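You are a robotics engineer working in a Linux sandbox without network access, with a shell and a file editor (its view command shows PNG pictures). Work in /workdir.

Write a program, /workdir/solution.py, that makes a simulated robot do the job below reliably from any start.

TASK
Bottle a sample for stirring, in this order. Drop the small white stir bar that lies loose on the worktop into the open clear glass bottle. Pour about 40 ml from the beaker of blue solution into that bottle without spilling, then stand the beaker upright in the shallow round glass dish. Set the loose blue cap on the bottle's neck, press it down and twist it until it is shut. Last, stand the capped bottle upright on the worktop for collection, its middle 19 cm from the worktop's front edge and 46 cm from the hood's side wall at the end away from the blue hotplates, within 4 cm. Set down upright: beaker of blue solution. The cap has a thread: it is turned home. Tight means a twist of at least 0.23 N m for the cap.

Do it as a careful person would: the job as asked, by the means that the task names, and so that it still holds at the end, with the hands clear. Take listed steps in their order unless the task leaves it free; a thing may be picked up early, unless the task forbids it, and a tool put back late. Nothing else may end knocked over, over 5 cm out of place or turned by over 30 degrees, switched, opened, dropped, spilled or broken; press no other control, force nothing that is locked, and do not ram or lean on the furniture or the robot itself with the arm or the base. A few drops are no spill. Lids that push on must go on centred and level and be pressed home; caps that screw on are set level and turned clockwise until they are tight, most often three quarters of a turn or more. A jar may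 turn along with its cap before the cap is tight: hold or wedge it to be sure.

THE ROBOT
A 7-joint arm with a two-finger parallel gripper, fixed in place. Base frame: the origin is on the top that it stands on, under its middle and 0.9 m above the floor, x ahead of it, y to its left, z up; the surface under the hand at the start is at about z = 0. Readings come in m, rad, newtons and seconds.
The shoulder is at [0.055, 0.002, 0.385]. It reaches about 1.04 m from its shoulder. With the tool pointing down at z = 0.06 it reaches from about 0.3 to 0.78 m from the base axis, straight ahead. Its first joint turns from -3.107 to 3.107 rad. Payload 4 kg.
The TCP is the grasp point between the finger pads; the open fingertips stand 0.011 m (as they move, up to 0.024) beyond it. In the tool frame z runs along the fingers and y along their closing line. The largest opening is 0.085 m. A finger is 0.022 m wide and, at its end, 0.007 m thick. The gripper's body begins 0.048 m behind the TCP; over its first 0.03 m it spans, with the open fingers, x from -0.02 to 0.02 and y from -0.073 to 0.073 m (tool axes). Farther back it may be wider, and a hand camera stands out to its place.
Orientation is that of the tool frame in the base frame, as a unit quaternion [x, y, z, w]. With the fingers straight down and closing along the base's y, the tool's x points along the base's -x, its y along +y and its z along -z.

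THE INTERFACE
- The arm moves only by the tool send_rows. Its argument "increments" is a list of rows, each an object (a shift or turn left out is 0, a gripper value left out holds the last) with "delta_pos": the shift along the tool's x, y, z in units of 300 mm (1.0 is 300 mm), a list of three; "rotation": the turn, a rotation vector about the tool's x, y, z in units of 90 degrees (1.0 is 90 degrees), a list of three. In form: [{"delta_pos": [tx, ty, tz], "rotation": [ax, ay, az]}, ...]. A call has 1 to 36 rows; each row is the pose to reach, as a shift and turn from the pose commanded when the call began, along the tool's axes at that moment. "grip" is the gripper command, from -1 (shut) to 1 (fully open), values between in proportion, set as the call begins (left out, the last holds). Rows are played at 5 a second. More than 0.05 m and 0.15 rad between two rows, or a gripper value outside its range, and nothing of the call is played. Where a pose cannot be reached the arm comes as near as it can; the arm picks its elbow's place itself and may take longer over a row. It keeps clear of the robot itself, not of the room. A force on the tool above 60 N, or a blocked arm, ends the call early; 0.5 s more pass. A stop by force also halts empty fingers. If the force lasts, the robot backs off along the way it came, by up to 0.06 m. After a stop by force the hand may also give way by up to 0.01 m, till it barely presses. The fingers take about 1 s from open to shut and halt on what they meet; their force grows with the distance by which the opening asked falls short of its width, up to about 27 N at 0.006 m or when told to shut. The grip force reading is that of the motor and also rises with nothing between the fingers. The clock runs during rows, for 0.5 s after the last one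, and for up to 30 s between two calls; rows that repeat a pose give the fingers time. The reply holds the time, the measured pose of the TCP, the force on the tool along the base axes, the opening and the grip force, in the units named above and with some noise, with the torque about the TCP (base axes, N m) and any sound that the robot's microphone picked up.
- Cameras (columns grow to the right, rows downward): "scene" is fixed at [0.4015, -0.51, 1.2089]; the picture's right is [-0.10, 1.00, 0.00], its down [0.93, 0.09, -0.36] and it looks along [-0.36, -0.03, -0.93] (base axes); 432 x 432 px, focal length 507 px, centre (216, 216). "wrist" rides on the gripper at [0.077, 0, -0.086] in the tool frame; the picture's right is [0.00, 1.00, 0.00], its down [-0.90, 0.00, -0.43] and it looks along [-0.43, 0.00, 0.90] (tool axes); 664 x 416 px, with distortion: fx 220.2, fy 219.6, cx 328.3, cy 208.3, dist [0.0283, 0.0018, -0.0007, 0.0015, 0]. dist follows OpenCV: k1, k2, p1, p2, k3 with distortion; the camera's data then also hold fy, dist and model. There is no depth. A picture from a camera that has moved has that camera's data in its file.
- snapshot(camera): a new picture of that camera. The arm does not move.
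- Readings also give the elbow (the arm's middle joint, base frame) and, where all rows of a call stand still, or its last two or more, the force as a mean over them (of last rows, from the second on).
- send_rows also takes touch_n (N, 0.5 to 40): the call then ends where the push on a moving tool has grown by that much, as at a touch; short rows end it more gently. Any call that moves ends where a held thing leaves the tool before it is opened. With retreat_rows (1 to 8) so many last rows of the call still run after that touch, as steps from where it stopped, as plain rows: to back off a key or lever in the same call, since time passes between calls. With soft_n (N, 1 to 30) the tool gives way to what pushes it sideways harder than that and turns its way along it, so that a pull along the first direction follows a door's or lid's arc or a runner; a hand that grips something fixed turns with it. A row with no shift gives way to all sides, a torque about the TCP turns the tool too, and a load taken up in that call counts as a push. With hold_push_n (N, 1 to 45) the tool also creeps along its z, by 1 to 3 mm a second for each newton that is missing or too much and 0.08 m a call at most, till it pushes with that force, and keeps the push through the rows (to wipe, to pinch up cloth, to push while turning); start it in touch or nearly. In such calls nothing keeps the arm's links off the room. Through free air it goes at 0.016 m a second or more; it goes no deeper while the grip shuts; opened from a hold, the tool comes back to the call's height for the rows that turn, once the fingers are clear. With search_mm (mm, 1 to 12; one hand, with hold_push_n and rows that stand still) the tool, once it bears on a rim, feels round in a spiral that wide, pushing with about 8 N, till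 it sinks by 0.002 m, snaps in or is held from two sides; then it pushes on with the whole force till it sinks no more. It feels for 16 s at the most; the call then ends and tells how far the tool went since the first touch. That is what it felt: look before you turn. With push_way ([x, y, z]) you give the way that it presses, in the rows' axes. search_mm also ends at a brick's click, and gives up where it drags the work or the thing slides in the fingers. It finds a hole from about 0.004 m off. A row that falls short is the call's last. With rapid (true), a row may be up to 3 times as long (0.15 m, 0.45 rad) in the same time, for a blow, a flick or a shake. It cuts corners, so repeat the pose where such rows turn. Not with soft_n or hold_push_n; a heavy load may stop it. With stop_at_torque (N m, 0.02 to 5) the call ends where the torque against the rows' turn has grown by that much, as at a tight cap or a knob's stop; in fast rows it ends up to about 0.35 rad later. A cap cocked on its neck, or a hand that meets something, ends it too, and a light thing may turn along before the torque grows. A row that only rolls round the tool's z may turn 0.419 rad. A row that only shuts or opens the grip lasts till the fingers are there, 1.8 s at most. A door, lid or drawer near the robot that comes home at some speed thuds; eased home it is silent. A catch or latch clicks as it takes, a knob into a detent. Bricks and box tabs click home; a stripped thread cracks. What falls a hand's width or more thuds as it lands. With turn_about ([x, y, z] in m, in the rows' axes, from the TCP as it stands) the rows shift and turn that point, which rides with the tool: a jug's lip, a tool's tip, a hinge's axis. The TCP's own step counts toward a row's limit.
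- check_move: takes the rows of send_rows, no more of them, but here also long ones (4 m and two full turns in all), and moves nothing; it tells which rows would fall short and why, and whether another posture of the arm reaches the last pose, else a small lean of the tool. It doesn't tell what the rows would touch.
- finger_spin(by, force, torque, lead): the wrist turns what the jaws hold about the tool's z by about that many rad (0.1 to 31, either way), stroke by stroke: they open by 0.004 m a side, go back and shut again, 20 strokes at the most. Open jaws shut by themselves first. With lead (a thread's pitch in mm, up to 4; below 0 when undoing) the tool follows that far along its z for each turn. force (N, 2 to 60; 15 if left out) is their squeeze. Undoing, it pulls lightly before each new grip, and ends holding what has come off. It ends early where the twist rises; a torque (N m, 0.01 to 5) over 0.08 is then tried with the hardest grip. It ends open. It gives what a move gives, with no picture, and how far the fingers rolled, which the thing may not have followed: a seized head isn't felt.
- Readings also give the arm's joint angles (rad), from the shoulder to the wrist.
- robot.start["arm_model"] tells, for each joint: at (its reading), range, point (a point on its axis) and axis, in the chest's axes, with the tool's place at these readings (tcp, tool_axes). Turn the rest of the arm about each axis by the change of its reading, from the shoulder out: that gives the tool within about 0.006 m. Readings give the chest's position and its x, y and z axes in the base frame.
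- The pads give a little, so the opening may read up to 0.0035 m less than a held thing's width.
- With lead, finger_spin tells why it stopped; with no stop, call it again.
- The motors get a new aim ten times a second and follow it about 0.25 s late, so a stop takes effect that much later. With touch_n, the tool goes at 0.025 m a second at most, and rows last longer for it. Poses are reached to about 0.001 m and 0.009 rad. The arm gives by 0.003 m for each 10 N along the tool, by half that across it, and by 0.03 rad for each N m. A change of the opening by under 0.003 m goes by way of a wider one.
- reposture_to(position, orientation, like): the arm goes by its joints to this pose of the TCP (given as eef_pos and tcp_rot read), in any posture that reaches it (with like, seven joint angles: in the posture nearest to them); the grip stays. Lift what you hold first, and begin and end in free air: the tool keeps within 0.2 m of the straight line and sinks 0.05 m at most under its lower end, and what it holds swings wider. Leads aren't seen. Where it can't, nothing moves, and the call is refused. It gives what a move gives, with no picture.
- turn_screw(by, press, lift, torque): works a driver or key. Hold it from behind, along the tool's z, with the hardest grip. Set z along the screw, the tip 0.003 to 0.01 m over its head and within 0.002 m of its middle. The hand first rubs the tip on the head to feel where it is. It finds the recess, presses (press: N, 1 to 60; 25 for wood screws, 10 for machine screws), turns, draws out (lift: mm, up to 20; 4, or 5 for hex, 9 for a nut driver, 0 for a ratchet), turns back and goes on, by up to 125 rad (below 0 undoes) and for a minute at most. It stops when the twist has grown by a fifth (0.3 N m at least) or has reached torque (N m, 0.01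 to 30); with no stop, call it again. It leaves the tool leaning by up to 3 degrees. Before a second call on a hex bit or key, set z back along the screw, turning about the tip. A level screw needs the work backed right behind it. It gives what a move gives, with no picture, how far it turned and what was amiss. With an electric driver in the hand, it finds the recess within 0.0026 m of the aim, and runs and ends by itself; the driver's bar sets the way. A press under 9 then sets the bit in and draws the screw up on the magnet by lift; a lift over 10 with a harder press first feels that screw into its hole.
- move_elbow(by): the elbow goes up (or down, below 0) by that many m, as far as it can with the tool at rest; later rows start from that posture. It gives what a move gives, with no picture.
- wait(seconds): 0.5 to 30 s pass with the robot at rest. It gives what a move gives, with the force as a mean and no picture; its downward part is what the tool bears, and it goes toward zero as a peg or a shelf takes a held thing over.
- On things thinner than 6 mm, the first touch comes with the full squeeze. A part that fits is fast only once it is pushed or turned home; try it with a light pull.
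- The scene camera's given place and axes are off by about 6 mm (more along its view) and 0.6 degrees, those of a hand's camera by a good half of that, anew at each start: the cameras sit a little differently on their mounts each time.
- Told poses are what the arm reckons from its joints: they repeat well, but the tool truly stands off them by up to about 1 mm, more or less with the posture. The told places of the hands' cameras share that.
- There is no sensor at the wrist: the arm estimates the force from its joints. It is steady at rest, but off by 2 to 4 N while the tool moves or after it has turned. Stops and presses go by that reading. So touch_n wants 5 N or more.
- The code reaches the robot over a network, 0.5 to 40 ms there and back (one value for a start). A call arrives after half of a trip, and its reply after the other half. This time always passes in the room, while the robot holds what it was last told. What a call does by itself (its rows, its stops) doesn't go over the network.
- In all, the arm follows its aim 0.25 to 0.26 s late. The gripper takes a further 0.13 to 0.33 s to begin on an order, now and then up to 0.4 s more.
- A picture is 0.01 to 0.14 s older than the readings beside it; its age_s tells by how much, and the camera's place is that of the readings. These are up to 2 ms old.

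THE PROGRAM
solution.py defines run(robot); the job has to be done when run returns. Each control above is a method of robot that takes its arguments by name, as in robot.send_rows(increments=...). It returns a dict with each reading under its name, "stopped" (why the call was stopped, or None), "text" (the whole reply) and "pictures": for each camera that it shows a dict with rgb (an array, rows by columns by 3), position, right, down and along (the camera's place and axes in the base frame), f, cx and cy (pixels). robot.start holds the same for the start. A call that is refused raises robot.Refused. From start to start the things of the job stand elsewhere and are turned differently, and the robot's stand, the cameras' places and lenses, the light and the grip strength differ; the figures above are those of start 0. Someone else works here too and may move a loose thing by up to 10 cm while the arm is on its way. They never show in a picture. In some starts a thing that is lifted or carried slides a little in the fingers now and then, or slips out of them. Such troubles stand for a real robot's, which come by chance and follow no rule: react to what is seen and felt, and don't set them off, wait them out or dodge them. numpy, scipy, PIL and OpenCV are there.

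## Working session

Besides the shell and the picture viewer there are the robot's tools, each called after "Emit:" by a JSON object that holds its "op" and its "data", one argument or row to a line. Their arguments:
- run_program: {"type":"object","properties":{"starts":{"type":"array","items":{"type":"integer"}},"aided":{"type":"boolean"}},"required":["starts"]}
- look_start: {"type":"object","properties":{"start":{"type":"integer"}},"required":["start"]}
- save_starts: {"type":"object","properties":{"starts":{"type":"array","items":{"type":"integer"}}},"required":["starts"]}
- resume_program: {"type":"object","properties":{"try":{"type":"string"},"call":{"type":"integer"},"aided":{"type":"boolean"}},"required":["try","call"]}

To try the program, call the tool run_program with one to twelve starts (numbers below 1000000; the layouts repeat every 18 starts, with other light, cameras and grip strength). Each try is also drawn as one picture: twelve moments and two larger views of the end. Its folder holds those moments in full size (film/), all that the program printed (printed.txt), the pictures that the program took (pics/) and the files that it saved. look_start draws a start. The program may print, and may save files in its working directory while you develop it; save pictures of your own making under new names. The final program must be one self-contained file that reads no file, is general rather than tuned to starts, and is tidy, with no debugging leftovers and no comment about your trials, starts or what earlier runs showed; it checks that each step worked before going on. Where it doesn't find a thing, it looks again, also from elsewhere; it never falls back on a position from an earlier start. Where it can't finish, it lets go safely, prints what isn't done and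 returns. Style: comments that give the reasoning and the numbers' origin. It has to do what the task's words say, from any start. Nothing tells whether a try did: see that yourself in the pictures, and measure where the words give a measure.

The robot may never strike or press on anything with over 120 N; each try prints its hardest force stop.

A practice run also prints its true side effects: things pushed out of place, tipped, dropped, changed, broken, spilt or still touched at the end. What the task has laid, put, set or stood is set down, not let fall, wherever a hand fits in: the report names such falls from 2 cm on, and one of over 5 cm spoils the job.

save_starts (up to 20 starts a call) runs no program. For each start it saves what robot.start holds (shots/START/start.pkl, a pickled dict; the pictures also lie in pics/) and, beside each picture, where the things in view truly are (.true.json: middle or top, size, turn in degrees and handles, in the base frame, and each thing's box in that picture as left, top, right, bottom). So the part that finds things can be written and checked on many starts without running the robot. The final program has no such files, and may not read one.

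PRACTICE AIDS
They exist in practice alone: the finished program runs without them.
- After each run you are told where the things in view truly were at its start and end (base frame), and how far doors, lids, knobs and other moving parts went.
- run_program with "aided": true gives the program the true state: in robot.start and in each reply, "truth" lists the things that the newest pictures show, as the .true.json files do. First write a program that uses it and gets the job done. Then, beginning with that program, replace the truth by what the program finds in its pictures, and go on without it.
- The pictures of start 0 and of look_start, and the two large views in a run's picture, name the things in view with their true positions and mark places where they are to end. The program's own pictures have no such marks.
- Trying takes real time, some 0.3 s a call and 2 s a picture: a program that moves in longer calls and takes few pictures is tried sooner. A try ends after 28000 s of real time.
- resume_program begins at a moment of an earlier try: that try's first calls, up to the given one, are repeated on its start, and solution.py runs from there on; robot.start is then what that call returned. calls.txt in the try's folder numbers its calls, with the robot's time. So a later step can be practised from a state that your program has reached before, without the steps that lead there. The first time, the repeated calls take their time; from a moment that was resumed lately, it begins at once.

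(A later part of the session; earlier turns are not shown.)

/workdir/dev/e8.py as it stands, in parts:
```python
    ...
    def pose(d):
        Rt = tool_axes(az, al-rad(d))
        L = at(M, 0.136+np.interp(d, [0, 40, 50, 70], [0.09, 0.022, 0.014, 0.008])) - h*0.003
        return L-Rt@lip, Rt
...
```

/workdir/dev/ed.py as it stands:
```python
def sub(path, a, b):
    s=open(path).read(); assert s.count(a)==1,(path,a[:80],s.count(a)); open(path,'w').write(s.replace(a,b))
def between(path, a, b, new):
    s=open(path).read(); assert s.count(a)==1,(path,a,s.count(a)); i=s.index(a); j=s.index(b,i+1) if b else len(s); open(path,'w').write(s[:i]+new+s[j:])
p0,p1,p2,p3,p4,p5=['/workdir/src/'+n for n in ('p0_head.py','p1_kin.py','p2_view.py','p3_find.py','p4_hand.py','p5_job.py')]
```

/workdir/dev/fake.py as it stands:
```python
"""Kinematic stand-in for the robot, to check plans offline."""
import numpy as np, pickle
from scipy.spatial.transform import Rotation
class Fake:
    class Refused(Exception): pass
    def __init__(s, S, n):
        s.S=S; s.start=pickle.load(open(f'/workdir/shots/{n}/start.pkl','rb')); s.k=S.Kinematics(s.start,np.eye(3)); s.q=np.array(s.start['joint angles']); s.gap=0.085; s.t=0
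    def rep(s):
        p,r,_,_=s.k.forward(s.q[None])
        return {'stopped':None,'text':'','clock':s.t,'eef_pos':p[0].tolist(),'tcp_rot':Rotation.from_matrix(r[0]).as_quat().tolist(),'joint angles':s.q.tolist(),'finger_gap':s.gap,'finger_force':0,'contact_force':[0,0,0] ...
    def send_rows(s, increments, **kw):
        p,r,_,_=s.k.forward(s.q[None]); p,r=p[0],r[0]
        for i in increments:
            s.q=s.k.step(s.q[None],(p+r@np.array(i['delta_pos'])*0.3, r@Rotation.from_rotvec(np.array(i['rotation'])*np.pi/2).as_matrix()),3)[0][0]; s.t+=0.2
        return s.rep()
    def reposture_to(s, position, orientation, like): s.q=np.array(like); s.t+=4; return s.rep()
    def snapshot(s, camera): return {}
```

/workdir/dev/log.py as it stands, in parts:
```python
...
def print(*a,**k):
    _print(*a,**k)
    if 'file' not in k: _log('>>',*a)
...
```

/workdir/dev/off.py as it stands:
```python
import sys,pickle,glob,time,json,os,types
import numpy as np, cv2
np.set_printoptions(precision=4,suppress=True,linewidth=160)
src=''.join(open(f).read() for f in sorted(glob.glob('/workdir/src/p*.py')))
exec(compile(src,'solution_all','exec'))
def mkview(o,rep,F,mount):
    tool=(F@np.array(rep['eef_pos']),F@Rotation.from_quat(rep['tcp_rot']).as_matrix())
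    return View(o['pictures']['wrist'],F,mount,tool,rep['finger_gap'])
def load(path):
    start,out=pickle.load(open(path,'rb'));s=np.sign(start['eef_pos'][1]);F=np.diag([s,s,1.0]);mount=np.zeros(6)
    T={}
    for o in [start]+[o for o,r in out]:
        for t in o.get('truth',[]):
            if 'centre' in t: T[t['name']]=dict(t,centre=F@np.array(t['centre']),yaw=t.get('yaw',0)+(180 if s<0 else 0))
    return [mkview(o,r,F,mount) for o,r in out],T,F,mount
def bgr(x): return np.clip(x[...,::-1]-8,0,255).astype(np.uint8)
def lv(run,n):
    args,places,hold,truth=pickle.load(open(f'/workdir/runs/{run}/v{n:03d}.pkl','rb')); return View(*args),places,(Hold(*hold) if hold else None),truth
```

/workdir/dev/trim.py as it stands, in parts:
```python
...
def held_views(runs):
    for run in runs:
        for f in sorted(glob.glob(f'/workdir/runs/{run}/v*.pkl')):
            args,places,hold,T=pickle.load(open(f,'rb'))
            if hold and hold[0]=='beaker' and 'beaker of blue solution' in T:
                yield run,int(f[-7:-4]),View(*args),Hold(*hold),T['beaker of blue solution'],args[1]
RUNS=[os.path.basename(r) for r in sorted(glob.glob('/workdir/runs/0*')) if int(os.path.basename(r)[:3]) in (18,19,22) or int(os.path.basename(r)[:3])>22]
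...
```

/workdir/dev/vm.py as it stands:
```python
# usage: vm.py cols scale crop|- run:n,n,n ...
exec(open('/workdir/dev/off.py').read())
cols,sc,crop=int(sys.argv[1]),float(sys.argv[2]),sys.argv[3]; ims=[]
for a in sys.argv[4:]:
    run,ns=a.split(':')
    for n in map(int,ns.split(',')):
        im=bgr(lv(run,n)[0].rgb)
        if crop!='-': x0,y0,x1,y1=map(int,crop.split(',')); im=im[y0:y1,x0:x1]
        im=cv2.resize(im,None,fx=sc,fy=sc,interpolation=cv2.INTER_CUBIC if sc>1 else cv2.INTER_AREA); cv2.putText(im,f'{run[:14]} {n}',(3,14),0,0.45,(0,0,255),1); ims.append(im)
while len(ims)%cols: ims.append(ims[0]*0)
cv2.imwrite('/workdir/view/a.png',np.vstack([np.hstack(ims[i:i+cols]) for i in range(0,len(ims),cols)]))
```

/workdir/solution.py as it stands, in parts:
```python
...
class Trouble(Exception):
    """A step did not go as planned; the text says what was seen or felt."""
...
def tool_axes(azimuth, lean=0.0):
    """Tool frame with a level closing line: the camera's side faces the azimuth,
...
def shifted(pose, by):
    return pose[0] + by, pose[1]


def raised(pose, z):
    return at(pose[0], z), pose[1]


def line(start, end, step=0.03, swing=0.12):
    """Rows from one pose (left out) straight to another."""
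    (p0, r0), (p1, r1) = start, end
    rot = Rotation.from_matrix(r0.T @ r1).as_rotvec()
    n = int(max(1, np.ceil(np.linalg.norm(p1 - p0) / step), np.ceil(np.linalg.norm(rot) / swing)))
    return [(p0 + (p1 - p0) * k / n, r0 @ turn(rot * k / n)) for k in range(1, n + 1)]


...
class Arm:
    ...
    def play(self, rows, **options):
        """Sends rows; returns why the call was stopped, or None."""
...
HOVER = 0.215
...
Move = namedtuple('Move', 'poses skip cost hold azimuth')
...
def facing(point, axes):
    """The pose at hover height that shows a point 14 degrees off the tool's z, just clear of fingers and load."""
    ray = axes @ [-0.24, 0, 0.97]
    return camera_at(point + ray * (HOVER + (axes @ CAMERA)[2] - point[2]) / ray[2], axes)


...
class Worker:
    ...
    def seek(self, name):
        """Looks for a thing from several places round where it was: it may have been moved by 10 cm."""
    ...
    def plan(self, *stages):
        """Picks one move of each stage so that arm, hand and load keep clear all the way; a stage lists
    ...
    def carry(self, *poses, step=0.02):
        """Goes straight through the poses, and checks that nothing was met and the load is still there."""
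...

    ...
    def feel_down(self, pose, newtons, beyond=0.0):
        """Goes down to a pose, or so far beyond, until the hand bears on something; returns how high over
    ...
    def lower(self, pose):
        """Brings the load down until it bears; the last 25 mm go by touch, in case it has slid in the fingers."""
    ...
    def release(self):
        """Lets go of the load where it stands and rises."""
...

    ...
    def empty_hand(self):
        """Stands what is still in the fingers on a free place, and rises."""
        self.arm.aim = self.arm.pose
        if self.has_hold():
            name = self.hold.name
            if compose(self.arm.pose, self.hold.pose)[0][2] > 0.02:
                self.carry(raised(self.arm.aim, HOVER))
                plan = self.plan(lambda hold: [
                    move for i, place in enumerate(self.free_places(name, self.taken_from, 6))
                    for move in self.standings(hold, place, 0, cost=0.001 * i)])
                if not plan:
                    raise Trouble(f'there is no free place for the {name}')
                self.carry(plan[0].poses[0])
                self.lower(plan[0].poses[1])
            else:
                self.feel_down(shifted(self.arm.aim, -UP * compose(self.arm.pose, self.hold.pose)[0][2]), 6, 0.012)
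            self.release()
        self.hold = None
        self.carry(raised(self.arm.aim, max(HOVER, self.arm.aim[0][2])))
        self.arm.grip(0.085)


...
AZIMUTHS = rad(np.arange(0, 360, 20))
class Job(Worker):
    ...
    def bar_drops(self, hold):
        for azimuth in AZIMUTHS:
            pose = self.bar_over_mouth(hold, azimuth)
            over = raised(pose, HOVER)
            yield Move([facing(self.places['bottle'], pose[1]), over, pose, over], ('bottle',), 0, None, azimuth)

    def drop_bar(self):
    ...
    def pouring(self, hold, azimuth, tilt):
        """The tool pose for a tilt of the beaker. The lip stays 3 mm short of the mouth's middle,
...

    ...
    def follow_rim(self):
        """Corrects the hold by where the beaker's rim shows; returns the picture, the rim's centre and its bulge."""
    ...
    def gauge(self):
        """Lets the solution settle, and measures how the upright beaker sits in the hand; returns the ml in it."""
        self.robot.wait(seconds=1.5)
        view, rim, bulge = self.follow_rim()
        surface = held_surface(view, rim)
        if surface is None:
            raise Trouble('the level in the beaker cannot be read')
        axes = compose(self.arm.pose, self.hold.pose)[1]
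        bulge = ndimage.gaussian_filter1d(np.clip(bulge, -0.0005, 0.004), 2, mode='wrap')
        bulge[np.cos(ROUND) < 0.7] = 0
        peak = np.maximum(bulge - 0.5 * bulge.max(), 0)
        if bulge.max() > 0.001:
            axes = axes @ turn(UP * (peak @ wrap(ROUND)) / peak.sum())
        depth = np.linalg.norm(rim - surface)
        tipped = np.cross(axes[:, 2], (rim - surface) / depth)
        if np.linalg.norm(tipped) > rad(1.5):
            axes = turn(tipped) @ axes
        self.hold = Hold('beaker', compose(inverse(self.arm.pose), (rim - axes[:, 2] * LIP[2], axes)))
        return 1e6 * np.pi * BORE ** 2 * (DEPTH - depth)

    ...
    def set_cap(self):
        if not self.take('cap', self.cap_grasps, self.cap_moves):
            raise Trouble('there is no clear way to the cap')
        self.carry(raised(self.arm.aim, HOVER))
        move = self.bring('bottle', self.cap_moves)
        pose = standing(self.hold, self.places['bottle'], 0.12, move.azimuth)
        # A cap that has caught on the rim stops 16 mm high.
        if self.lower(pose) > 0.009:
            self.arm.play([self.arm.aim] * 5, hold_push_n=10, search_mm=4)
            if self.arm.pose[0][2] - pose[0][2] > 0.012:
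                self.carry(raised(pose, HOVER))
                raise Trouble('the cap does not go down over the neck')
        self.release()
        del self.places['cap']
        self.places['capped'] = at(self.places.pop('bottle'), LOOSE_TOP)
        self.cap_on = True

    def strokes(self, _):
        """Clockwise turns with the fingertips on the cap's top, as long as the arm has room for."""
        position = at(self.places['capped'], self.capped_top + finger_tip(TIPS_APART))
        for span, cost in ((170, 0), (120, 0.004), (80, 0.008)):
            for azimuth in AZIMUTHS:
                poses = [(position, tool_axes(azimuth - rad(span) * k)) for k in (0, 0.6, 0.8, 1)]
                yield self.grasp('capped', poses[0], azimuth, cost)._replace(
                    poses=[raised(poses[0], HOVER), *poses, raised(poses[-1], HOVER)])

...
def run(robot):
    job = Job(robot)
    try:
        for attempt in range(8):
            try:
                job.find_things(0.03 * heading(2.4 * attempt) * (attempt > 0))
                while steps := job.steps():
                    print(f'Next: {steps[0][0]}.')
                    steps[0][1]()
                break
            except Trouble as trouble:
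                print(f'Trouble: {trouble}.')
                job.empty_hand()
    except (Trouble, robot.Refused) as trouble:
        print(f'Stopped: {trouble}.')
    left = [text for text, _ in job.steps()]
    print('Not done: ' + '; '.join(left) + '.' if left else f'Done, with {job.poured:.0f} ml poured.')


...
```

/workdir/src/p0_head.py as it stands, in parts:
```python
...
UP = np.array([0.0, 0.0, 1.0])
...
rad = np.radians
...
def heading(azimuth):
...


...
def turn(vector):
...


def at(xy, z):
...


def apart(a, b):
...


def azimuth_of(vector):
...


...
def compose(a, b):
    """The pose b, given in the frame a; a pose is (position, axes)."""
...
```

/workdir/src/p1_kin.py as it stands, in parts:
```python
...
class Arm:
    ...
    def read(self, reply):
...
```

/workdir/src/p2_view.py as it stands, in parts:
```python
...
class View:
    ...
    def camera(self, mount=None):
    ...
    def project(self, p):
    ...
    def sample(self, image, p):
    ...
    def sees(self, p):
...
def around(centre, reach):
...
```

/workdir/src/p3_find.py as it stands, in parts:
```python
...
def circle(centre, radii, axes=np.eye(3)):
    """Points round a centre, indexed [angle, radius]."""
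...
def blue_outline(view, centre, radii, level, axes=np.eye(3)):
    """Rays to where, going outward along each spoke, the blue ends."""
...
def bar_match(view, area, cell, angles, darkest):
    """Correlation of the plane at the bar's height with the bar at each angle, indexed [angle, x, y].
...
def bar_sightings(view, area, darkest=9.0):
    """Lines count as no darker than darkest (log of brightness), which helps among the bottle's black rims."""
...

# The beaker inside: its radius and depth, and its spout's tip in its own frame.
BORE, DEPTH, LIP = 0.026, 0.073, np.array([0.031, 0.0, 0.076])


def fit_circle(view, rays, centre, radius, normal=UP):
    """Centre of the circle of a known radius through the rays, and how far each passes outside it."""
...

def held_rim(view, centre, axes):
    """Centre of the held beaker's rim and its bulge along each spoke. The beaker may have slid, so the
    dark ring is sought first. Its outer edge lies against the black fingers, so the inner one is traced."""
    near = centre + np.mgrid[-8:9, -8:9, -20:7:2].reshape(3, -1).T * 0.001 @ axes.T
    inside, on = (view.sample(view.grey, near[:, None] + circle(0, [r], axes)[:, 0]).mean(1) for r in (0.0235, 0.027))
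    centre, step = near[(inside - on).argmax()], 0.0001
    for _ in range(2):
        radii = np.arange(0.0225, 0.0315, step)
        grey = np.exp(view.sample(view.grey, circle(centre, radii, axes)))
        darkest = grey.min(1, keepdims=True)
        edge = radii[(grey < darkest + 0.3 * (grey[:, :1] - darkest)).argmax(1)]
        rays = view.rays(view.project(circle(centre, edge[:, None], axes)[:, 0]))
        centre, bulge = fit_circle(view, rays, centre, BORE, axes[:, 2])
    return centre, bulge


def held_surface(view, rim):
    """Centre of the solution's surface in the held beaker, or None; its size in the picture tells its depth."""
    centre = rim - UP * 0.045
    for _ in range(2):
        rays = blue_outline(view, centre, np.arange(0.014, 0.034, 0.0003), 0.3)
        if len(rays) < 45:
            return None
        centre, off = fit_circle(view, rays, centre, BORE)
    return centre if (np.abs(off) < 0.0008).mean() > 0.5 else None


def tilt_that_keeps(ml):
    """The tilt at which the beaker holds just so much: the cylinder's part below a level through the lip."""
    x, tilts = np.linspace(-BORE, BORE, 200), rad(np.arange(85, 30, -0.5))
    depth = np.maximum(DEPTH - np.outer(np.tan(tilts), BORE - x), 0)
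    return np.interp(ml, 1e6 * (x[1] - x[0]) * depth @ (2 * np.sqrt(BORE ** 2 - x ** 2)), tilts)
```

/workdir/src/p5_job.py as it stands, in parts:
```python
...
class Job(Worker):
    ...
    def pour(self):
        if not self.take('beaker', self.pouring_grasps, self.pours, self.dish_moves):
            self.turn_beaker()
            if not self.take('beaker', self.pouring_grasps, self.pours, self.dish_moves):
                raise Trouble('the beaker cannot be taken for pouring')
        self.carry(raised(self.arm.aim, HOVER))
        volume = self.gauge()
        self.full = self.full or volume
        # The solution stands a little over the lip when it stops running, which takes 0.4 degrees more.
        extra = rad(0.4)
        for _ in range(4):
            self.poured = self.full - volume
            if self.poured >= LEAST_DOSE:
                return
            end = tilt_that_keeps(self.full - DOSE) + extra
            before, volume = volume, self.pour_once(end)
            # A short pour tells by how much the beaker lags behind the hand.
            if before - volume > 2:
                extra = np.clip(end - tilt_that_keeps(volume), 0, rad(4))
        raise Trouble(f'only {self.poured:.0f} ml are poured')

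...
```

View /workdir/view/a.png

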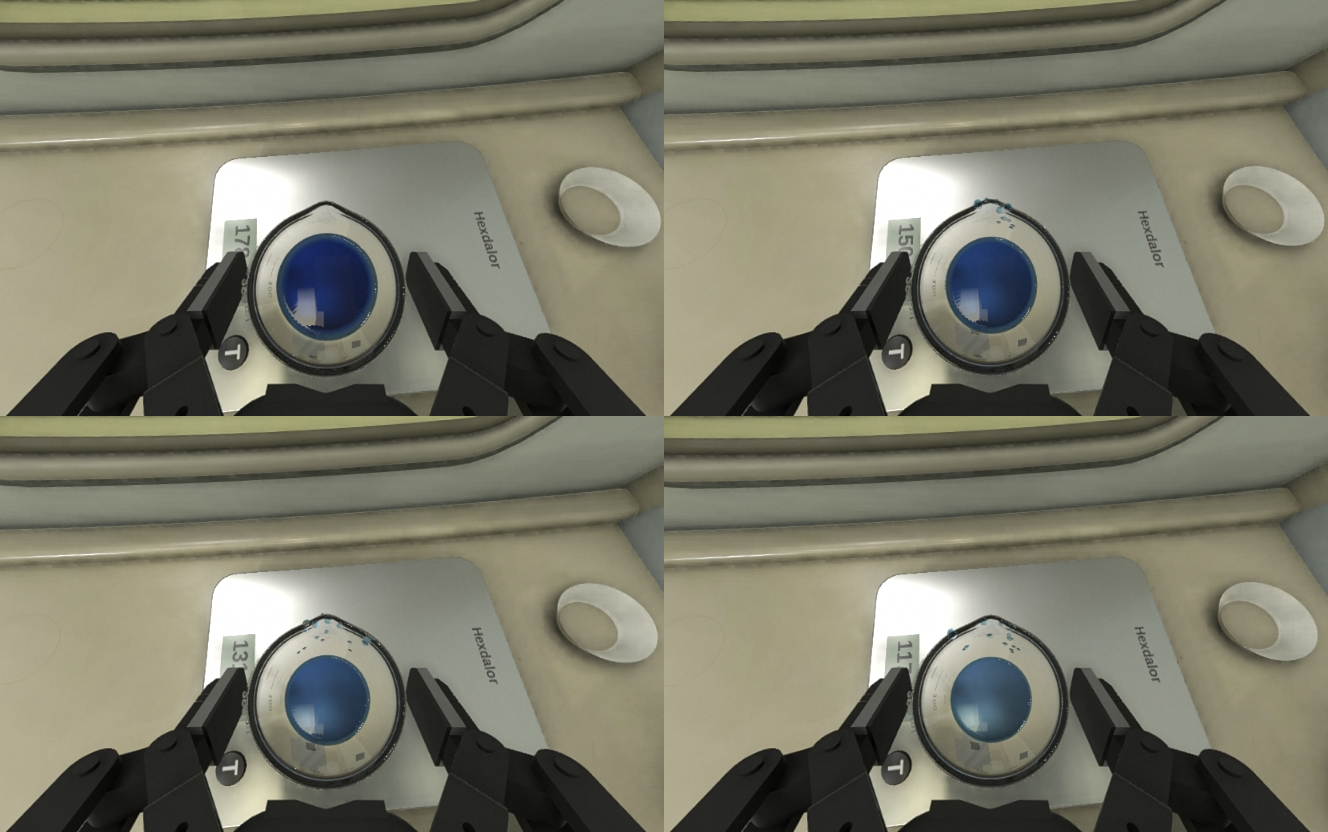

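```bash
cd /workdir && cat > /tmp/a.py <<'EOF'
__name__='x'
exec(open('/workdir/dev/trim.py').read())
def rim2(view, centre, axes, sig, lev, R):
    near = centre + np.mgrid[-8:9, -8:9, -20:7:2].reshape(3, -1).T * 0.001 @ axes.T
    inside, on = (view.sample(view.grey, near[:, None] + circle(0, [r], axes)[:, 0]).mean(1) for r in (0.0235, 0.027))
    centre, step = near[(inside - on).argmax()], 0.0001
    for _ in range(2):
        radii = np.arange(0.0225, 0.0315, step)
        grey = ndimage.gaussian_filter1d(np.exp(view.sample(view.grey, circle(centre, radii, axes))),sig,axis=1)
        darkest = grey.min(1, keepdims=True)
        edge = radii[(grey < darkest + lev * (grey[:, :1] - darkest)).argmax(1)]
        rays = view.rays(view.project(circle(centre, edge[:, None], axes)[:, 0]))
        centre, bulge = fit_circle(view, rays, centre, R, axes[:, 2])
    return centre, bulge
V=[x for x in held_views(RUNS) if x[4]['tilt']<3]
for sig,lev in ((0.1,0.3),(4,0.3),(6,0.3),(8,0.3),(4,0.15),(6,0.15),(6,0.5),(8,0.5),(10,0.4)):
    seen={}
    for run,n,v,hold,t,F in V:
        base,axes=compose(v.tool,hold.pose); tb=F@t['centre']-axes[:,2]*0.038
        if len(seen.get(run,[]))>=6: continue
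        rim,bulge=rim2(v,base+axes[:,2]*LIP[2],axes,sig,lev,0.026)
        seen.setdefault(run,[]).append(1000*(rim-tb)[2])
    m=np.array([np.mean(x) for x in seen.values()]); print(sig,lev,np.round(m,1),'sd %.2f in %.2f'%(m.std(),np.mean([np.std(x) for x in seen.values()])))
EOF
python3 /tmp/a.py
```

```text
0.1 0.3 [74.3 73.8 75.2 72.6 76.  76.1 75.5 76.4 74.9 76.1] sd 1.14 in 0.48
4 0.3 [75.  75.5 75.1 73.4 75.6 76.1 75.1 76.  74.7 76.1] sd 0.77 in 0.45
6 0.3 [74.7 75.  74.6 73.4 75.2 75.8 74.7 75.6 74.3 75.5] sd 0.66 in 0.39
8 0.3 [74.5 74.8 74.3 73.4 74.9 75.5 74.4 75.2 74.  75.2] sd 0.60 in 0.36
4 0.15 [76.7 77.1 76.5 75.9 77.1 77.3 76.6 77.4 76.3 77.4] sd 0.48 in 0.35
6 0.15 [76.2 76.7 76.1 75.2 76.7 77.  76.3 77.  75.9 77. ] sd 0.56 in 0.36
6 0.5 [73.  73.3 72.8 71.8 73.2 74.1 72.9 73.7 72.5 73.7] sd 0.64 in 0.36
8 0.5 [72.8 73.1 72.5 71.6 73.  73.9 72.6 73.4 72.3 73.5] sd 0.62 in 0.35
10 0.4 [73.3 73.7 73.  72.3 73.5 74.4 73.2 73.9 72.8 74. ] sd 0.59 in 0.35
```

```bash
cd /workdir && cat > /tmp/e.py <<'EOF'
exec(open('/workdir/dev/ed.py').read())
between(p3, "def held_rim(view, centre, axes):", "def tilt_that_keeps", '''def held_rim(view, centre, axes):
    """Centre of the held beaker's rim and its bulge along each spoke. The beaker may have slid, so the
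    dark ring is sought first. Its outer edge lies against the black fingers, so the inner one is traced,
    blurred by 0.6 mm: a sharp camera shows a thin second line there."""
    near = centre + np.mgrid[-8:9, -8:9, -20:7:2].reshape(3, -1).T * 0.001 @ axes.T
    inside, on = (view.sample(view.grey, near[:, None] + circle(0, [r], axes)[:, 0]).mean(1) for r in (0.0235, 0.027))
    centre, radii = near[(inside - on).argmax()], np.arange(0.0225, 0.0315, 0.0001)
    for _ in range(2):
        grey = ndimage.gaussian_filter1d(np.exp(view.sample(view.grey, circle(centre, radii, axes))), 6, axis=1)
        darkest = grey.min(1, keepdims=True)
        edge = radii[(grey < darkest + 0.18 * (grey[:, :1] - darkest)).argmax(1)]
        rays = view.rays(view.project(circle(centre, edge[:, None], axes)[:, 0]))
        centre, bulge = fit_circle(view, rays, centre, SEEN_BORE, axes[:, 2])
    return centre, bulge


def held_surface(view, rim):
    """Centre of the solution's surface in the held beaker, or None; its size in the picture tells its depth.
    Shallow solution is paler, so the edge is put at a share of the blue just inside it."""
    centre, level = rim - UP * 0.045, 0.3
    for _ in range(3):
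        rays = blue_outline(view, centre, np.arange(0.014, 0.034, 0.0003), level)
        if len(rays) < 45:
            return None
        centre, off = fit_circle(view, rays, centre, SEEN_BORE)
        level = SHARE * np.median(view.sample(view.blue, circle(centre, [SEEN_BORE - INSET])))
    return centre if (np.abs(off) < 0.0008).mean() > 0.5 else None


''')
sub(p3, '''# The beaker inside: its radius and depth, and its spout's tip in its own frame.
BORE, DEPTH, LIP = 0.026, 0.073, np.array([0.031, 0.0, 0.076])
''', '''# The beaker inside: its radius and depth, and its spout's tip in its own frame. In a picture,
# the edges of rim and solution show half a millimetre inside the wall.
BORE, DEPTH, LIP = 0.0265, 0.074, np.array([0.031, 0.0, 0.076])
SEEN_BORE = BORE - 0.0005
''')
sub(p5, '''        # The solution stands a little over the lip when it stops running, which takes 0.4 degrees more.
        extra = rad(0.4)
''', '''        extra = 0.0
''')
EOF
python3 /tmp/e.py; cat > /tmp/a.py <<'EOF'
__name__='x'
exec(open('/workdir/dev/trim.py').read())
V=[]
for run,n,v,hold,t,F in held_views(RUNS):
    if t['tilt']>2 or np.degrees(np.arccos(-v.tool[1][2,2]))<30: continue
    v.open[:]=1; base,axes=compose(v.tool,hold.pose); V.append((run,v,held_rim(v,base+axes[:,2]*LIP[2],axes)[0]))
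for k in '0123':
    tag,o,rep=pickle.load(open(f'runs/016_start6/s_hand{k}.pkl','rb')); v=mkview(o,rep,np.eye(3),np.array([1.2,-2.8,2.3,-6.2,0,-0.2])/1000); v.open[:]=1
    t=[t for t in o['truth'] if t['name'].startswith('beaker of blue')][0]
    V.append(('w 80 51.5 33 18.5',v,held_rim(v,np.array(t['centre'])+UP*0.038,np.eye(3))[0]))
for SHARE,INSET in ((0.3,0.002),(0.4,0.002),(0.35,0.001)):
    seen={}
    for run,v,rim in V:
        s=held_surface(v,rim); seen.setdefault(run,[]).append('%.0f'%(1e6*np.pi*BORE**2*(DEPTH-np.linalg.norm(rim-s))) if s is not None else '-')
    print(SHARE,INSET,' | '.join(k[4:].replace('start','')+': '+' '.join(v) for k,v in seen.items()))
EOF
python3 /tmp/a.py
```

```text
0.3 0.002 6: 85 87 - 45 46 46 | 0: 86 86 84 44 46 45 | 13: 85 82 82 39 39 41 | 17: 86 - 85 49 50 49 48 49 49 | 7: 81 81 84 38 36 36 | 3: 80 81 84 83 35 33 38 | 4: 81 82 85 42 39 39 | 5: 83 81 82 36 35 35 | 8: 83 84 82 37 40 40 | 9: 82 81 81 34 36 39 |  51.5 33 18.5: 86 58 38 24
0.4 0.002 6: 83 86 - 43 44 45 | 0: 85 84 82 42 44 43 | 13: 84 80 80 36 36 39 | 17: 85 - 83 46 49 47 45 48 48 | 7: 78 78 81 34 32 32 | 3: 78 79 81 80 32 29 36 | 4: 78 78 83 39 35 35 | 5: 80 78 79 33 32 31 | 8: 80 82 79 34 38 38 | 9: 79 78 78 31 32 36 |  51.5 33 18.5: 84 56 35 21
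0.35 0.001 6: 84 84 - 45 44 44 | 0: 84 84 84 45 44 44 | 13: 83 83 82 41 39 40 | 17: 84 - 86 50 48 50 49 47 47 | 7: 82 83 84 39 38 39 | 3: 81 82 83 83 36 34 36 | 4: 82 83 84 43 42 41 | 5: 82 82 82 37 37 37 | 8: 84 83 84 39 38 38 | 9: 83 82 83 36 36 38 |  51.5 33 18.5: 85 58 38 24
```

```bash
cd /workdir && cat > /tmp/e.py <<'EOF'
exec(open('/workdir/dev/ed.py').read())
sub(p3, "centre, off = fit_circle(view, rays, centre, SEEN_BORE)\n        level = SHARE * np.median(view.sample(view.blue, circle(centre, [SEEN_BORE - INSET])))",
        "centre, off = fit_circle(view, rays, centre, BORE)\n        level = 0.35 * np.median(view.sample(view.blue, circle(centre, [BORE - 0.001])))")
sub(p3, "fit_circle(view, rays, centre, SEEN_BORE, axes[:, 2])", "fit_circle(view, rays, centre, BORE - 0.0005, axes[:, 2])")
sub(p3, '''# The beaker inside: its radius and depth, and its spout's tip in its own frame. In a picture,
# the edges of rim and solution show half a millimetre inside the wall.
''', '''# The beaker inside: its radius and depth, and its spout's tip in its own frame.
''')
sub(p3, "SEEN_BORE = BORE - 0.0005\n", "")
sub(p3, '''so the inner one is traced,
    blurred by 0.6 mm: a sharp camera shows a thin second line there."""''', '''so the inner one is traced,
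    half a millimetre inside the bore. It is blurred by 0.6 mm, since a sharp camera shows a thin second line there."""''')
EOF
python3 /tmp/e.py; cat > /tmp/a.py <<'EOF'
__name__='x'
exec(open('/workdir/dev/trim.py').read())
V=[]
for run,n,v,hold,t,F in held_views(RUNS):
    if t['tilt']>2 or np.degrees(np.arccos(-v.tool[1][2,2]))<30: continue
    v.open[:]=1; base,axes=compose(v.tool,hold.pose); V.append((run,v,held_rim(v,base+axes[:,2]*LIP[2],axes),axes,t['tilt']))
for k in '0123':
    tag,o,rep=pickle.load(open(f'runs/016_start6/s_hand{k}.pkl','rb')); v=mkview(o,rep,np.eye(3),np.array([1.2,-2.8,2.3,-6.2,0,-0.2])/1000); v.open[:]=1
    t=[t for t in o['truth'] if t['name'].startswith('beaker of blue')][0]
    V.append(('w 80 51.5 33 18.5',v,held_rim(v,np.array(t['centre'])+UP*0.038,np.eye(3)),turn(UP*rad(140)),0))
seen={}
for run,v,(rim,b),axes,tilt in V:
    s=held_surface(v,rim)
    h=heading(azimuth_of(axes[:,0]))
    d=np.degrees((rim-s)/np.linalg.norm(rim-s)) if s is not None else 0
    seen.setdefault(run,[]).append('%.0f(%.1f,%.1f|%d)'%(1e6*np.pi*BORE**2*(DEPTH-np.linalg.norm(rim-s)),d@h,d@np.cross(UP,h),tilt) if s is not None else '-')
for k,v in seen.items(): print(k[4:],*v)
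print([round(float(np.degrees(tilt_that_keeps(m))),1) for m in (80,51.5,40,33,18.5)])
EOF
python3 /tmp/a.py
```

```text
start6 79(0.3,-0.0|0) 79(0.7,-0.3|0) - 39(0.5,-0.1|0) 38(0.8,0.1|0) 38(0.7,0.1|0)
start0 79(-0.1,-0.1|0) 79(-0.3,0.2|0) 79(-0.0,0.2|0) 40(-0.3,0.1|0) 38(-0.3,-0.1|0) 38(-0.3,-0.0|0)
start13 78(0.0,-0.1|0) 77(-0.0,-0.2|0) 77(0.2,-0.3|0) 35(-0.2,-0.1|0) 33(-0.0,-0.1|0) 34(-0.0,-0.2|0)
start17 79(-0.8,-0.8|1) 79(-1.1,-0.5|1) 80(-1.2,-0.5|1) 44(-1.0,-0.4|1) 42(-0.8,-0.6|1) 44(-1.1,-0.5|1) 43(-1.5,-0.9|2) 41(0.0,-0.3|0) 41(-0.0,-0.3|0)
start7 77(-0.4,0.0|0) 77(-0.3,0.0|0) 78(-0.4,0.2|0) 33(-0.3,0.2|0) 32(-0.6,0.1|1) 33(-0.6,0.0|1)
start3 76(0.4,-0.1|0) 77(0.4,0.0|0) 78(0.5,-0.3|0) 78(0.4,-0.4|0) 31(-0.1,0.0|0) 28(0.1,0.1|0) 31(0.1,-0.2|0)
start4 76(-0.2,-0.2|0) 78(0.4,-0.6|0) 79(0.2,-0.3|0) 37(-0.0,-0.2|0) 36(-0.1,-0.3|0) 35(-0.0,-0.4|0)
start5 77(0.1,-0.1|0) 77(0.1,-0.3|0) 77(-0.1,-0.0|0) 32(-0.0,0.1|0) 31(-0.0,0.0|0) 31(0.1,-0.0|0)
start8 79(0.4,0.2|0) 78(0.0,0.1|0) 79(-0.1,0.1|0) 33(-0.1,-0.1|0) 32(-0.2,-0.1|0) 32(-0.2,-0.2|0)
start9 78(0.2,-0.0|0) 77(0.5,0.1|0) 78(0.2,0.1|0) 31(-1.4,0.4|2) 30(-1.2,1.0|2) 31(-1.3,0.9|2)
 51.5 33 18.5 80(0.5,0.0|0) 52(0.1,-0.1|0) 33(0.2,-0.1|0) 18(0.4,-0.4|0)
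[54.9, 64.2, 68.3, 70.9, 77.1]
```

```bash
cd /workdir && sed -n '/Next: pour/,/Trouble/p' runs/022_start3/log.txt | head -75 | grep -v "^CALL" | cut -c1-150 | tail -42; grep FOUND runs/022_start3/log.txt; cat dev/tplan.py | head -60
```

```text
END sight ([-0.0776, 0.4953, 0.077], np.float64(0.64)) 0.1s
END approach  1.8s
  109.2 [-0.0775, 0.4948, 0.0548] az133 l-0 gap 0.0847 ff 0.0 F [0.0, -0.6, 1.4] Tz -0.03
END feel_down -0.0001999999999999988 0.0s
  111.2 [-0.0778, 0.4953, 0.0549] az133 l-0 gap 0.0551 ff 26.6 F [0.6, -0.5, 1.4] Tz 0.01
  112.1 [-0.0776, 0.4953, 0.0669] az133 l-0 gap 0.0551 ff 26.7 F [1.1, -1.5, -2.0] Tz 0.0
END plan cost 0.0030 0.1s
  118.0 [-0.0698, 0.6601, 0.0667] az-5 l0 gap 0.0544 ff 24.8 F [-1.8, 0.1, -0.7] Tz -0.06
  118.9 [-0.0696, 0.6602, 0.0671] az-5 l0 gap 0.0544 ff 24.1 F [-1.8, 0.1, -0.7] Tz -0.1
  119.8 [-0.0696, 0.6601, 0.067] az-5 l0 gap 0.0544 ff 24.4 F [-1.8, 0.3, -0.7] Tz -0.1
  122.3 [-0.0684, 0.6597, 0.0556] az-5 l0 gap 0.0544 ff 24.4 F [0.1, 0.2, -1.6] Tz -0.06 stopped in row 10: the force on the tool changed by as much a
END feel_down 0.0005999999999999964 0.0s
  123.6 [-0.0688, 0.6606, 0.0557] az-5 l0 gap 0.0847 ff 0.0 F [0.2, 0.3, -0.5] Tz -0.04
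  125.9 [-0.0693, 0.6599, 0.2154] az-5 l0 gap 0.0853 ff 0.1 F [-0.7, -0.3, -0.5] Tz 0.02
END release  0.0s
END plan cost 0.0000 1.6s
  137.7 [-0.0686, 0.6596, 0.2146] az149 l45 gap 0.0847 ff 0.0 F [5.5, -2.9, -2.0] Tz 0.15
  138.6 [-0.0686, 0.6596, 0.2146] az149 l45 gap 0.0847 ff 0.0 F [5.7, -2.7, -2.0] Tz 0.19
  139.3 [-0.0686, 0.6596, 0.2145] az149 l45 gap 0.0847 ff 0.1 F [5.8, -2.7, -2.0] Tz 0.2
LOOK 20 dish[0, -1] bottle[2, 0] cap[0, 0] beaker[2, -1]
END undisturbed True 0.3s
  141.5 [-0.0673, 0.6604, 0.1048] az150 l45 gap 0.0853 ff 0.1 F [6.2, -3.8, -0.2] Tz 0.04
LOOK 21 dish[0, -1] bottle[2, 0] cap[0, 0] beaker[2, 0]
END sight ([-0.0676, 0.6607, 0.077], np.float64(0.91)) 0.1s
END approach  2.2s
  144.9 [-0.0671, 0.6607, 0.0451] az150 l45 gap 0.0847 ff 0.0 F [-0.3, 1.1, -0.5] Tz 0.06
END feel_down 0.00010000000000000286 0.0s
  146.9 [-0.0671, 0.6607, 0.0453] az150 l45 gap 0.0547 ff 26.6 F [-0.3, 0.8, -0.5] Tz 0.1
  149.4 [-0.0678, 0.6605, 0.2148] az150 l45 gap 0.0544 ff 24.5 F [-0.7, 2.0, -4.0] Tz 0.19
LOOK 22 dish[0, -1] bottle[2, 0] cap[0, 0] HELD [2.2, -0.5, 0.8] yaw -18.0/150 tilt 0/0
END gauge 73.2 0.1s
END plan None 0.4s
>> Trouble: there is no clear way to the bottle with the beaker.
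>> Next: pour 40 ml into the bottle.
END plan cost 0.0000 0.6s
  222.8 [-0.0662, 0.6601, 0.2142] az180 l45 gap 0.0853 ff 0.1 F [0.5, -0.9, -0.5] Tz -0.07
  223.7 [-0.0656, 0.6599, 0.2148] az180 l45 gap 0.0853 ff 0.1 F [0.2, -1.0, -0.8] Tz -0.08
  224.4 [-0.0656, 0.6599, 0.2147] az180 l45 gap 0.0853 ff 0.0 F [0.2, -1.0, -1.0] Tz -0.07
LOOK 35 beaker[2, 0] dish[1, -1] bottle[0, 0] cap[0, 0]
END undisturbed True 0.3s
  226.7 [-0.0649, 0.6597, 0.105] az180 l45 gap 0.0853 ff 0.0 F [-0.9, -1.1, -0.3] Tz -0.19
LOOK 36 beaker[3, 0] dish[1, -1] bottle[0, 0] cap[0, 0]
FOUND {'beaker': [-0.0777, 0.4951], 'dish': [0.0075, 0.8693], 'bottle': [0.0214, 0.5029], 'cap': [0.0099, 0.6198], 'bar': [0.1359, 0.3476]} {'beaker': 288, 'bar': 17} mount [1.1, 2.0, 6.2, -5.2, -4.4, 2.1] goal [0.021 0.604 0.   ]
FOUND {'beaker': [-0.0662, 0.6597], 'dish': [0.0077, 0.8693], 'bottle': [0.0214, 0.503], 'cap': [0.0101, 0.6197]} {'beaker': 180, 'bar': 17} mount [1.0, 2.1, 6.7, -4.4, -4.4, 2.1] goal [0.021 0.604 0.   ]
# offline: plan every errand on the true layouts with a kinematic stand-in
exec(open('/workdir/dev/off.py').read())
sys.path.insert(0,'/workdir/dev')
from fake import Fake
S=types.SimpleNamespace(**globals())
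NAMES={'bottle':'sample bottle','beaker':'beaker of blue solution','dish':'glass dish','cap':'cap','bar':'long stir bar'}
TOP={'bottle':0.138,'beaker':0.077,'dish':0.0155,'cap':0.027,'bar':0.007}
if not os.path.exists('/tmp/clut.npy'):
    V,T,F,m=load('runs/017_start1/survey.pkl'); np.save('/tmp/clut.npy',clutter_points(V,{k:T[v]['centre'] for k,v in NAMES.items()},-0.175))
def truth(n):
    T={}
    for f in glob.glob(f'/workdir/shots/{n}/pics/*.true.json'):
        d=json.load(open(f))
        for t in (d if isinstance(d,list) else d['things']): T[t['name']]=t
    return T
def make(n):
    job=Job(Fake(S,n)); T=truth(n); s=job.frame[0,0]; dy=0.05 if n in (7,16) else 0
    T.setdefault('cap',{'centre':[0.01*s,(0.62+dy)*s,0],'yaw':0}); T.setdefault('long stir bar',{'centre':[0,0.35*s,0],'yaw':0})
    for k,v in NAMES.items():
        job.places[k]=at(job.frame@T[v]['centre'],TOP[k]); job.angles[k]=rad(T[v]['yaw']+(180 if s<0 else 0)+(180 if k=='beaker' else 0))
    job.room.wall=1.065+dy; job.room.front=-0.17; job.goal=np.array([0.02,0.605+dy,0]); job.room.clutter=cKDTree(np.load('/tmp/clut.npy')+[0,dy,0])
    for p,a,l in SURVEY: job.arm.travel(camera_at(p,tool_axes(rad(a),rad(l))))
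    job.undisturbed=lambda t: True
    job.look=lambda: None
    job.sight=lambda v,n: Sighting(None,job.places[n],1,None)
    def grip(g): job.robot.gap=g if g else job.want; job.arm.play([job.arm.aim])
    job.arm.grip=grip
    return job
def desc(m): 
    R=m.poses[1][1]; return 'az%.0f lean%.0f c%.4f'%(np.degrees(azimuth_of(R[:,1]))-90 if 0 else np.degrees(azimuth_of(R[:,0])),np.degrees(np.arcsin(R[2,0])),m.cost)
def errand(job,name,*st):
    job.want=WIDTH[name]; t=time.time(); m=job.take(name,*st); print('  take',name,m and desc(m),'%.1fs'%(time.time()-t),end=';',flush=True); return m
def go(job,target,*st):
    job.carry(raised(job.arm.aim,HOVER)); t=time.time(); m=job.bring(target,*st); print(' to',target,desc(m),'%.1fs'%(time.time()-t),end=';',flush=True); job.carry(*m.poses); return m
def whole(job):
    assert errand(job,'bar',job.bar_grasps,job.bar_drops); go(job,'bottle',job.bar_drops); job.hold=None; job.arm.grip(0.085); print()
    if not errand(job,'beaker',job.pouring_grasps,job.pours,job.dish_moves):
        t=time.time(); p=job.places['beaker']; job.turn_beaker(); print(' turned',np.degrees(job.angles['beaker']).round(),(job.places['beaker']-p).round(3),'%.1fs'%(time.time()-t))
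        assert errand(job,'beaker',job.pouring_grasps,job.pours,job.dish_moves)
    go(job,'bottle',job.pours,job.dish_moves); m=go(job,'dish',job.dish_moves); job.release(); print()
    assert errand(job,'cap',job.cap_grasps,job.cap_moves); go(job,'bottle',job.cap_moves); job.release(); del job.places['cap']; job.places['capped']=at(job.places.pop('bottle'),0.144)
    m=errand(job,'capped',job.strokes); print(np.degrees(m.azimuth),end=''); job.carry(*m.poses[2:4]); job.release()
    assert errand(job,'capped',job.bottle_grasps,job.deliveries); job.carry(shifted(job.arm.aim,UP*0.012)); print(desc(job.plan(job.deliveries)[0]))
if __name__=='__main__':
  for n in map(int,sys.argv[1:]):
    job=make(n); print(n,'spout',np.degrees(wrap(job.angles['beaker'])).round())
    try: whole(job)
    except (Trouble,AssertionError) as e: print('  FAIL',repr(e))
```

```bash
cd /workdir && python3 dev/vm.py 6 2.0 260,110,400,270 022_start5:78,79,80,81,82,83 022_start9:16,17,18,19,20,21; python3 - <<'EOF'
import pickle
for r,n in (('022_start5',78),('022_start9',16)):
    T=pickle.load(open(f'/workdir/runs/{r}/v{n:03d}.pkl','rb'))[3]; print(T.get('long stir bar'),T['sample bottle']['centre'])
EOF
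```

```text
{'name': 'long stir bar', 'centre': [0.016, -0.487, 0.01], 'size': [0.033, 0.01, 0.01], 'yaw': 166.0, 'tilt': 112, 'foot_top_z': [0.003, 0.016]} [0.009, -0.49, 0.068]
{'name': 'long stir bar', 'centre': [0.011, 0.53, 0.01], 'size': [0.033, 0.01, 0.01], 'yaw': -91.0, 'tilt': 22, 'foot_top_z': [0.003, 0.016]} [0.004, 0.521, 0.068]
```

View /workdir/view/a.png

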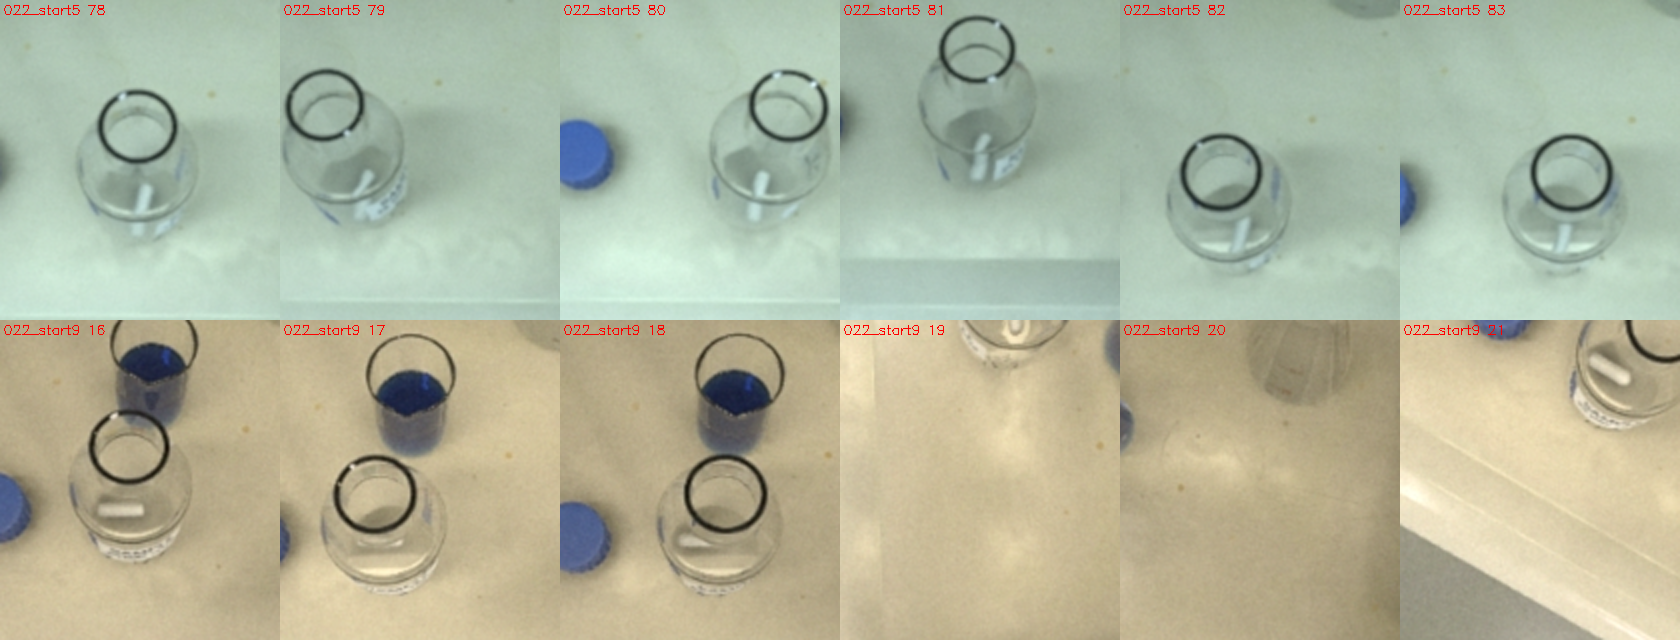

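```bash
cd /workdir && cat > /tmp/a.py <<'EOF'
exec(open('/workdir/dev/off.py').read())
import re
for run in [os.path.basename(r) for r in sorted(glob.glob('runs/0*')) if int(os.path.basename(r)[:3]) in (18,19,22)]:
    L=open(f'runs/{run}/log.txt').read()
    i=L.index('heard: thud') if 'heard: thud' in L else None
    if i is None: print(run,'no thud'); continue
    seg=L[i:]; seg=seg[:seg.index('>>')]; out=[]
    first=int(re.findall(r'LOOK (\d+)',seg)[0])
    for n in map(int,re.findall(r'LOOK (\d+)',seg)):
        v,pl,h,T=lv(run,n); b=pl['bottle']; F=np.diag([np.sign(T['sample bottle']['centre'][1])]*2+[1])
        m,plane=bar_match(v,around(b,0.046),0.001,rad(np.arange(0,180,10)),0.07); s=m.max(0)*(np.linalg.norm(plane[...,:2]-b[:2],axis=2)<0.024)
        p=plane[np.unravel_index(s.argmax(),s.shape)]; t=T.get('long stir bar')
        out.append('%.2f(%s)%s'%(s.max(),t and '%.0f'%(1000*apart(p,F@t['centre'])),'*' if bar_sightings(v,around(b,0.03),0.07) else ''))
    neg=[]
    for n in range(1,13):
        v,pl,h,T=lv(run,n)
        if v.sees(circle(at(b,0.007),[0.03])).all() and apart(v.camera()[0],b)<0.2:
            m,plane=bar_match(v,around(b,0.046),0.001,rad(np.arange(0,180,10)),0.07); s=m.max(0)*(np.linalg.norm(plane[...,:2]-b[:2],axis=2)<0.024); neg.append('%.2f'%s.max())
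    print(run[4:],*out,'| empty',*neg)
EOF
python3 /tmp/a.py
```

```text
Traceback (most recent call last):
  File "/tmp/a.py", line 10, in <module>
    v,pl,h,T=lv(run,n); b=pl['bottle']; F=np.diag([np.sign(T['sample bottle']['centre'][1])]*2+[1])
                          ~~^^^^^^^^^^
KeyError: 'bottle'
```

```bash
cd /workdir && sed -i "s/v,pl,h,T=lv(run,n); b=pl\['bottle'\]; F=/v,pl,h,T=lv(run,n)\n        if 'bottle' not in pl or 'sample bottle' not in T: continue\n        b=pl['bottle']; F=/" /tmp/a.py && python3 /tmp/a.py
```

```text
start6 0.75(1)* 0.69(7) 0.66(1)* 0.65(6) | empty 0.44 0.38 0.49 0.36 0.28
start0 0.40(3) 0.49(40) 0.41(6) 0.45(3) 0.42(28) 0.47(37) | empty 0.59 0.61 0.27 0.43 0.39
start13 0.52(9) 0.62(6)* 0.60(2) 0.72(4) 0.74(4)* 0.67(2)* | empty 0.41 0.60 0.46 0.42 0.31 0.38
019_start17 no thud
start7 0.73(3)* 0.71(4)* | empty 0.56 0.53 0.66 0.55 0.33 0.43
start3 0.85(None)* 0.87(None)* | empty 0.44 0.53 0.36 0.60
start4 0.82(1)* 0.80(2)* | empty 0.54 0.56 0.33 0.32
start5 0.67(7) 0.55(13)* 0.62(12) 0.57(2)* 0.54(15)* 0.52(13) | empty 0.57 0.54 0.23 0.34 0.55
start8 0.70(1)* 0.65(2)* | empty 0.47 0.38 0.37 0.23 0.47
start9 0.75(1)* 0.50(23)* 0.54(3) | empty 0.64 0.51 0.34 0.32 0.47
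```

```bash
cd /workdir && cat > /tmp/e.py <<'EOF'
exec(open('/workdir/dev/ed.py').read())
sub(p5, '''            over = raised(pose, HOVER)
            yield Move([facing(self.places['bottle'], pose[1]), over, pose, over], ('bottle',), 0, None, azimuth)
''', '''            # Seen from a hand that leans more, the mouth is too flat an ellipse.
            look, over = facing(self.places['bottle'], tool_axes(azimuth, rad(40))), raised(pose, HOVER)
            yield Move([look, over, pose, over], ('bottle',), 0, None, azimuth)
''')
sub(p5, '''        self.lower(plan[0].poses[1])
        self.release()

    def move_over''', '''        self.lower(plan[0].poses[1])
        self.release()
        self.seek('beaker')

    def move_over''')
sub(p5, '''        for azimuth in AZIMUTHS:
            poses = [self.pouring(hold''', '''        for azimuth in np.r_[AZIMUTHS, AZIMUTHS + rad(10)]:
            poses = [self.pouring(hold''')
sub(p5, '''        self.robot.wait(seconds=1.5)
        view, rim, bulge = self.follow_rim()
        surface = held_surface(view, rim)
        if surface is None:
            raise Trouble('the level in the beaker cannot be read')
''', '''        for _ in range(3):
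            self.robot.wait(seconds=2)
            view, rim, bulge = self.follow_rim()
            if (surface := held_surface(view, rim)) is not None:
                break
        else:
            raise Trouble('the level in the beaker cannot be read')
''')
sub(p5, '''        tipped = np.cross(axes[:, 2], (rim - surface) / depth)
        if np.linalg.norm(tipped) > rad(1.5):
''', '''        # The line from surface to rim gives the beaker's axis to about half a degree.
        tipped = np.cross(axes[:, 2], (rim - surface) / depth)
        if np.linalg.norm(tipped) > rad(0.7):
''')
between(p5, "        # A cap that has caught on the rim stops", "        self.release()\n        del self.places['cap']", '''        # A cap that has caught on the rim stops 16 mm high.
        if self.lower(pose) > 0.012:
            self.find_neck(pose)
''')
sub(p5, "    def strokes(self, _):", '''    def find_neck(self, pose):
        """The cap has under a millimetre of play. Rubbing it round on the rim would only rock the light bottle,
        so it is lifted and tried again at points of a spiral, each of which covers a radius of 0.7 mm."""
        lag = at(pose[0] - self.arm.pose[0], 0)
        for k in range(24):
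            spot = shifted(pose, lag + 0.0007 * np.sqrt(k) * heading(2.4 * k))
            self.carry(shifted(self.arm.aim, UP * 0.006), raised(spot, self.arm.aim[0][2] + 0.006))
            self.arm.play(line(self.arm.aim, spot, 0.002), touch_n=6)
            if self.arm.pose[0][2] - pose[0][2] < 0.012:
                self.feel_down(spot, 6, 0.012)
                return
        raise Trouble('the cap does not go down over the neck')

    def strokes(self, _):''')
sub(p5, "for attempt in range(8):", "for attempt in range(12):")
EOF
python3 /tmp/e.py; cat > dev/exp_wait.py <<'EOF'
def run(robot):
    for k in range(WAITS):
        o=robot.snapshot(camera='wrist'); print(o['clock'],[(t['centre'],t['yaw'],t['tilt']) for t in o['truth'] if t['name']=='long stir bar'])
        robot.wait(seconds=2)
EOF
(echo "WAITS=10"; cat dev/exp_wait.py) > solution.py; tail -3 runs/022_start5/calls.txt
```

```text
510 1023.5 s send_rows
511 1025.1 s send_rows
512 1025.1 s snapshot
```

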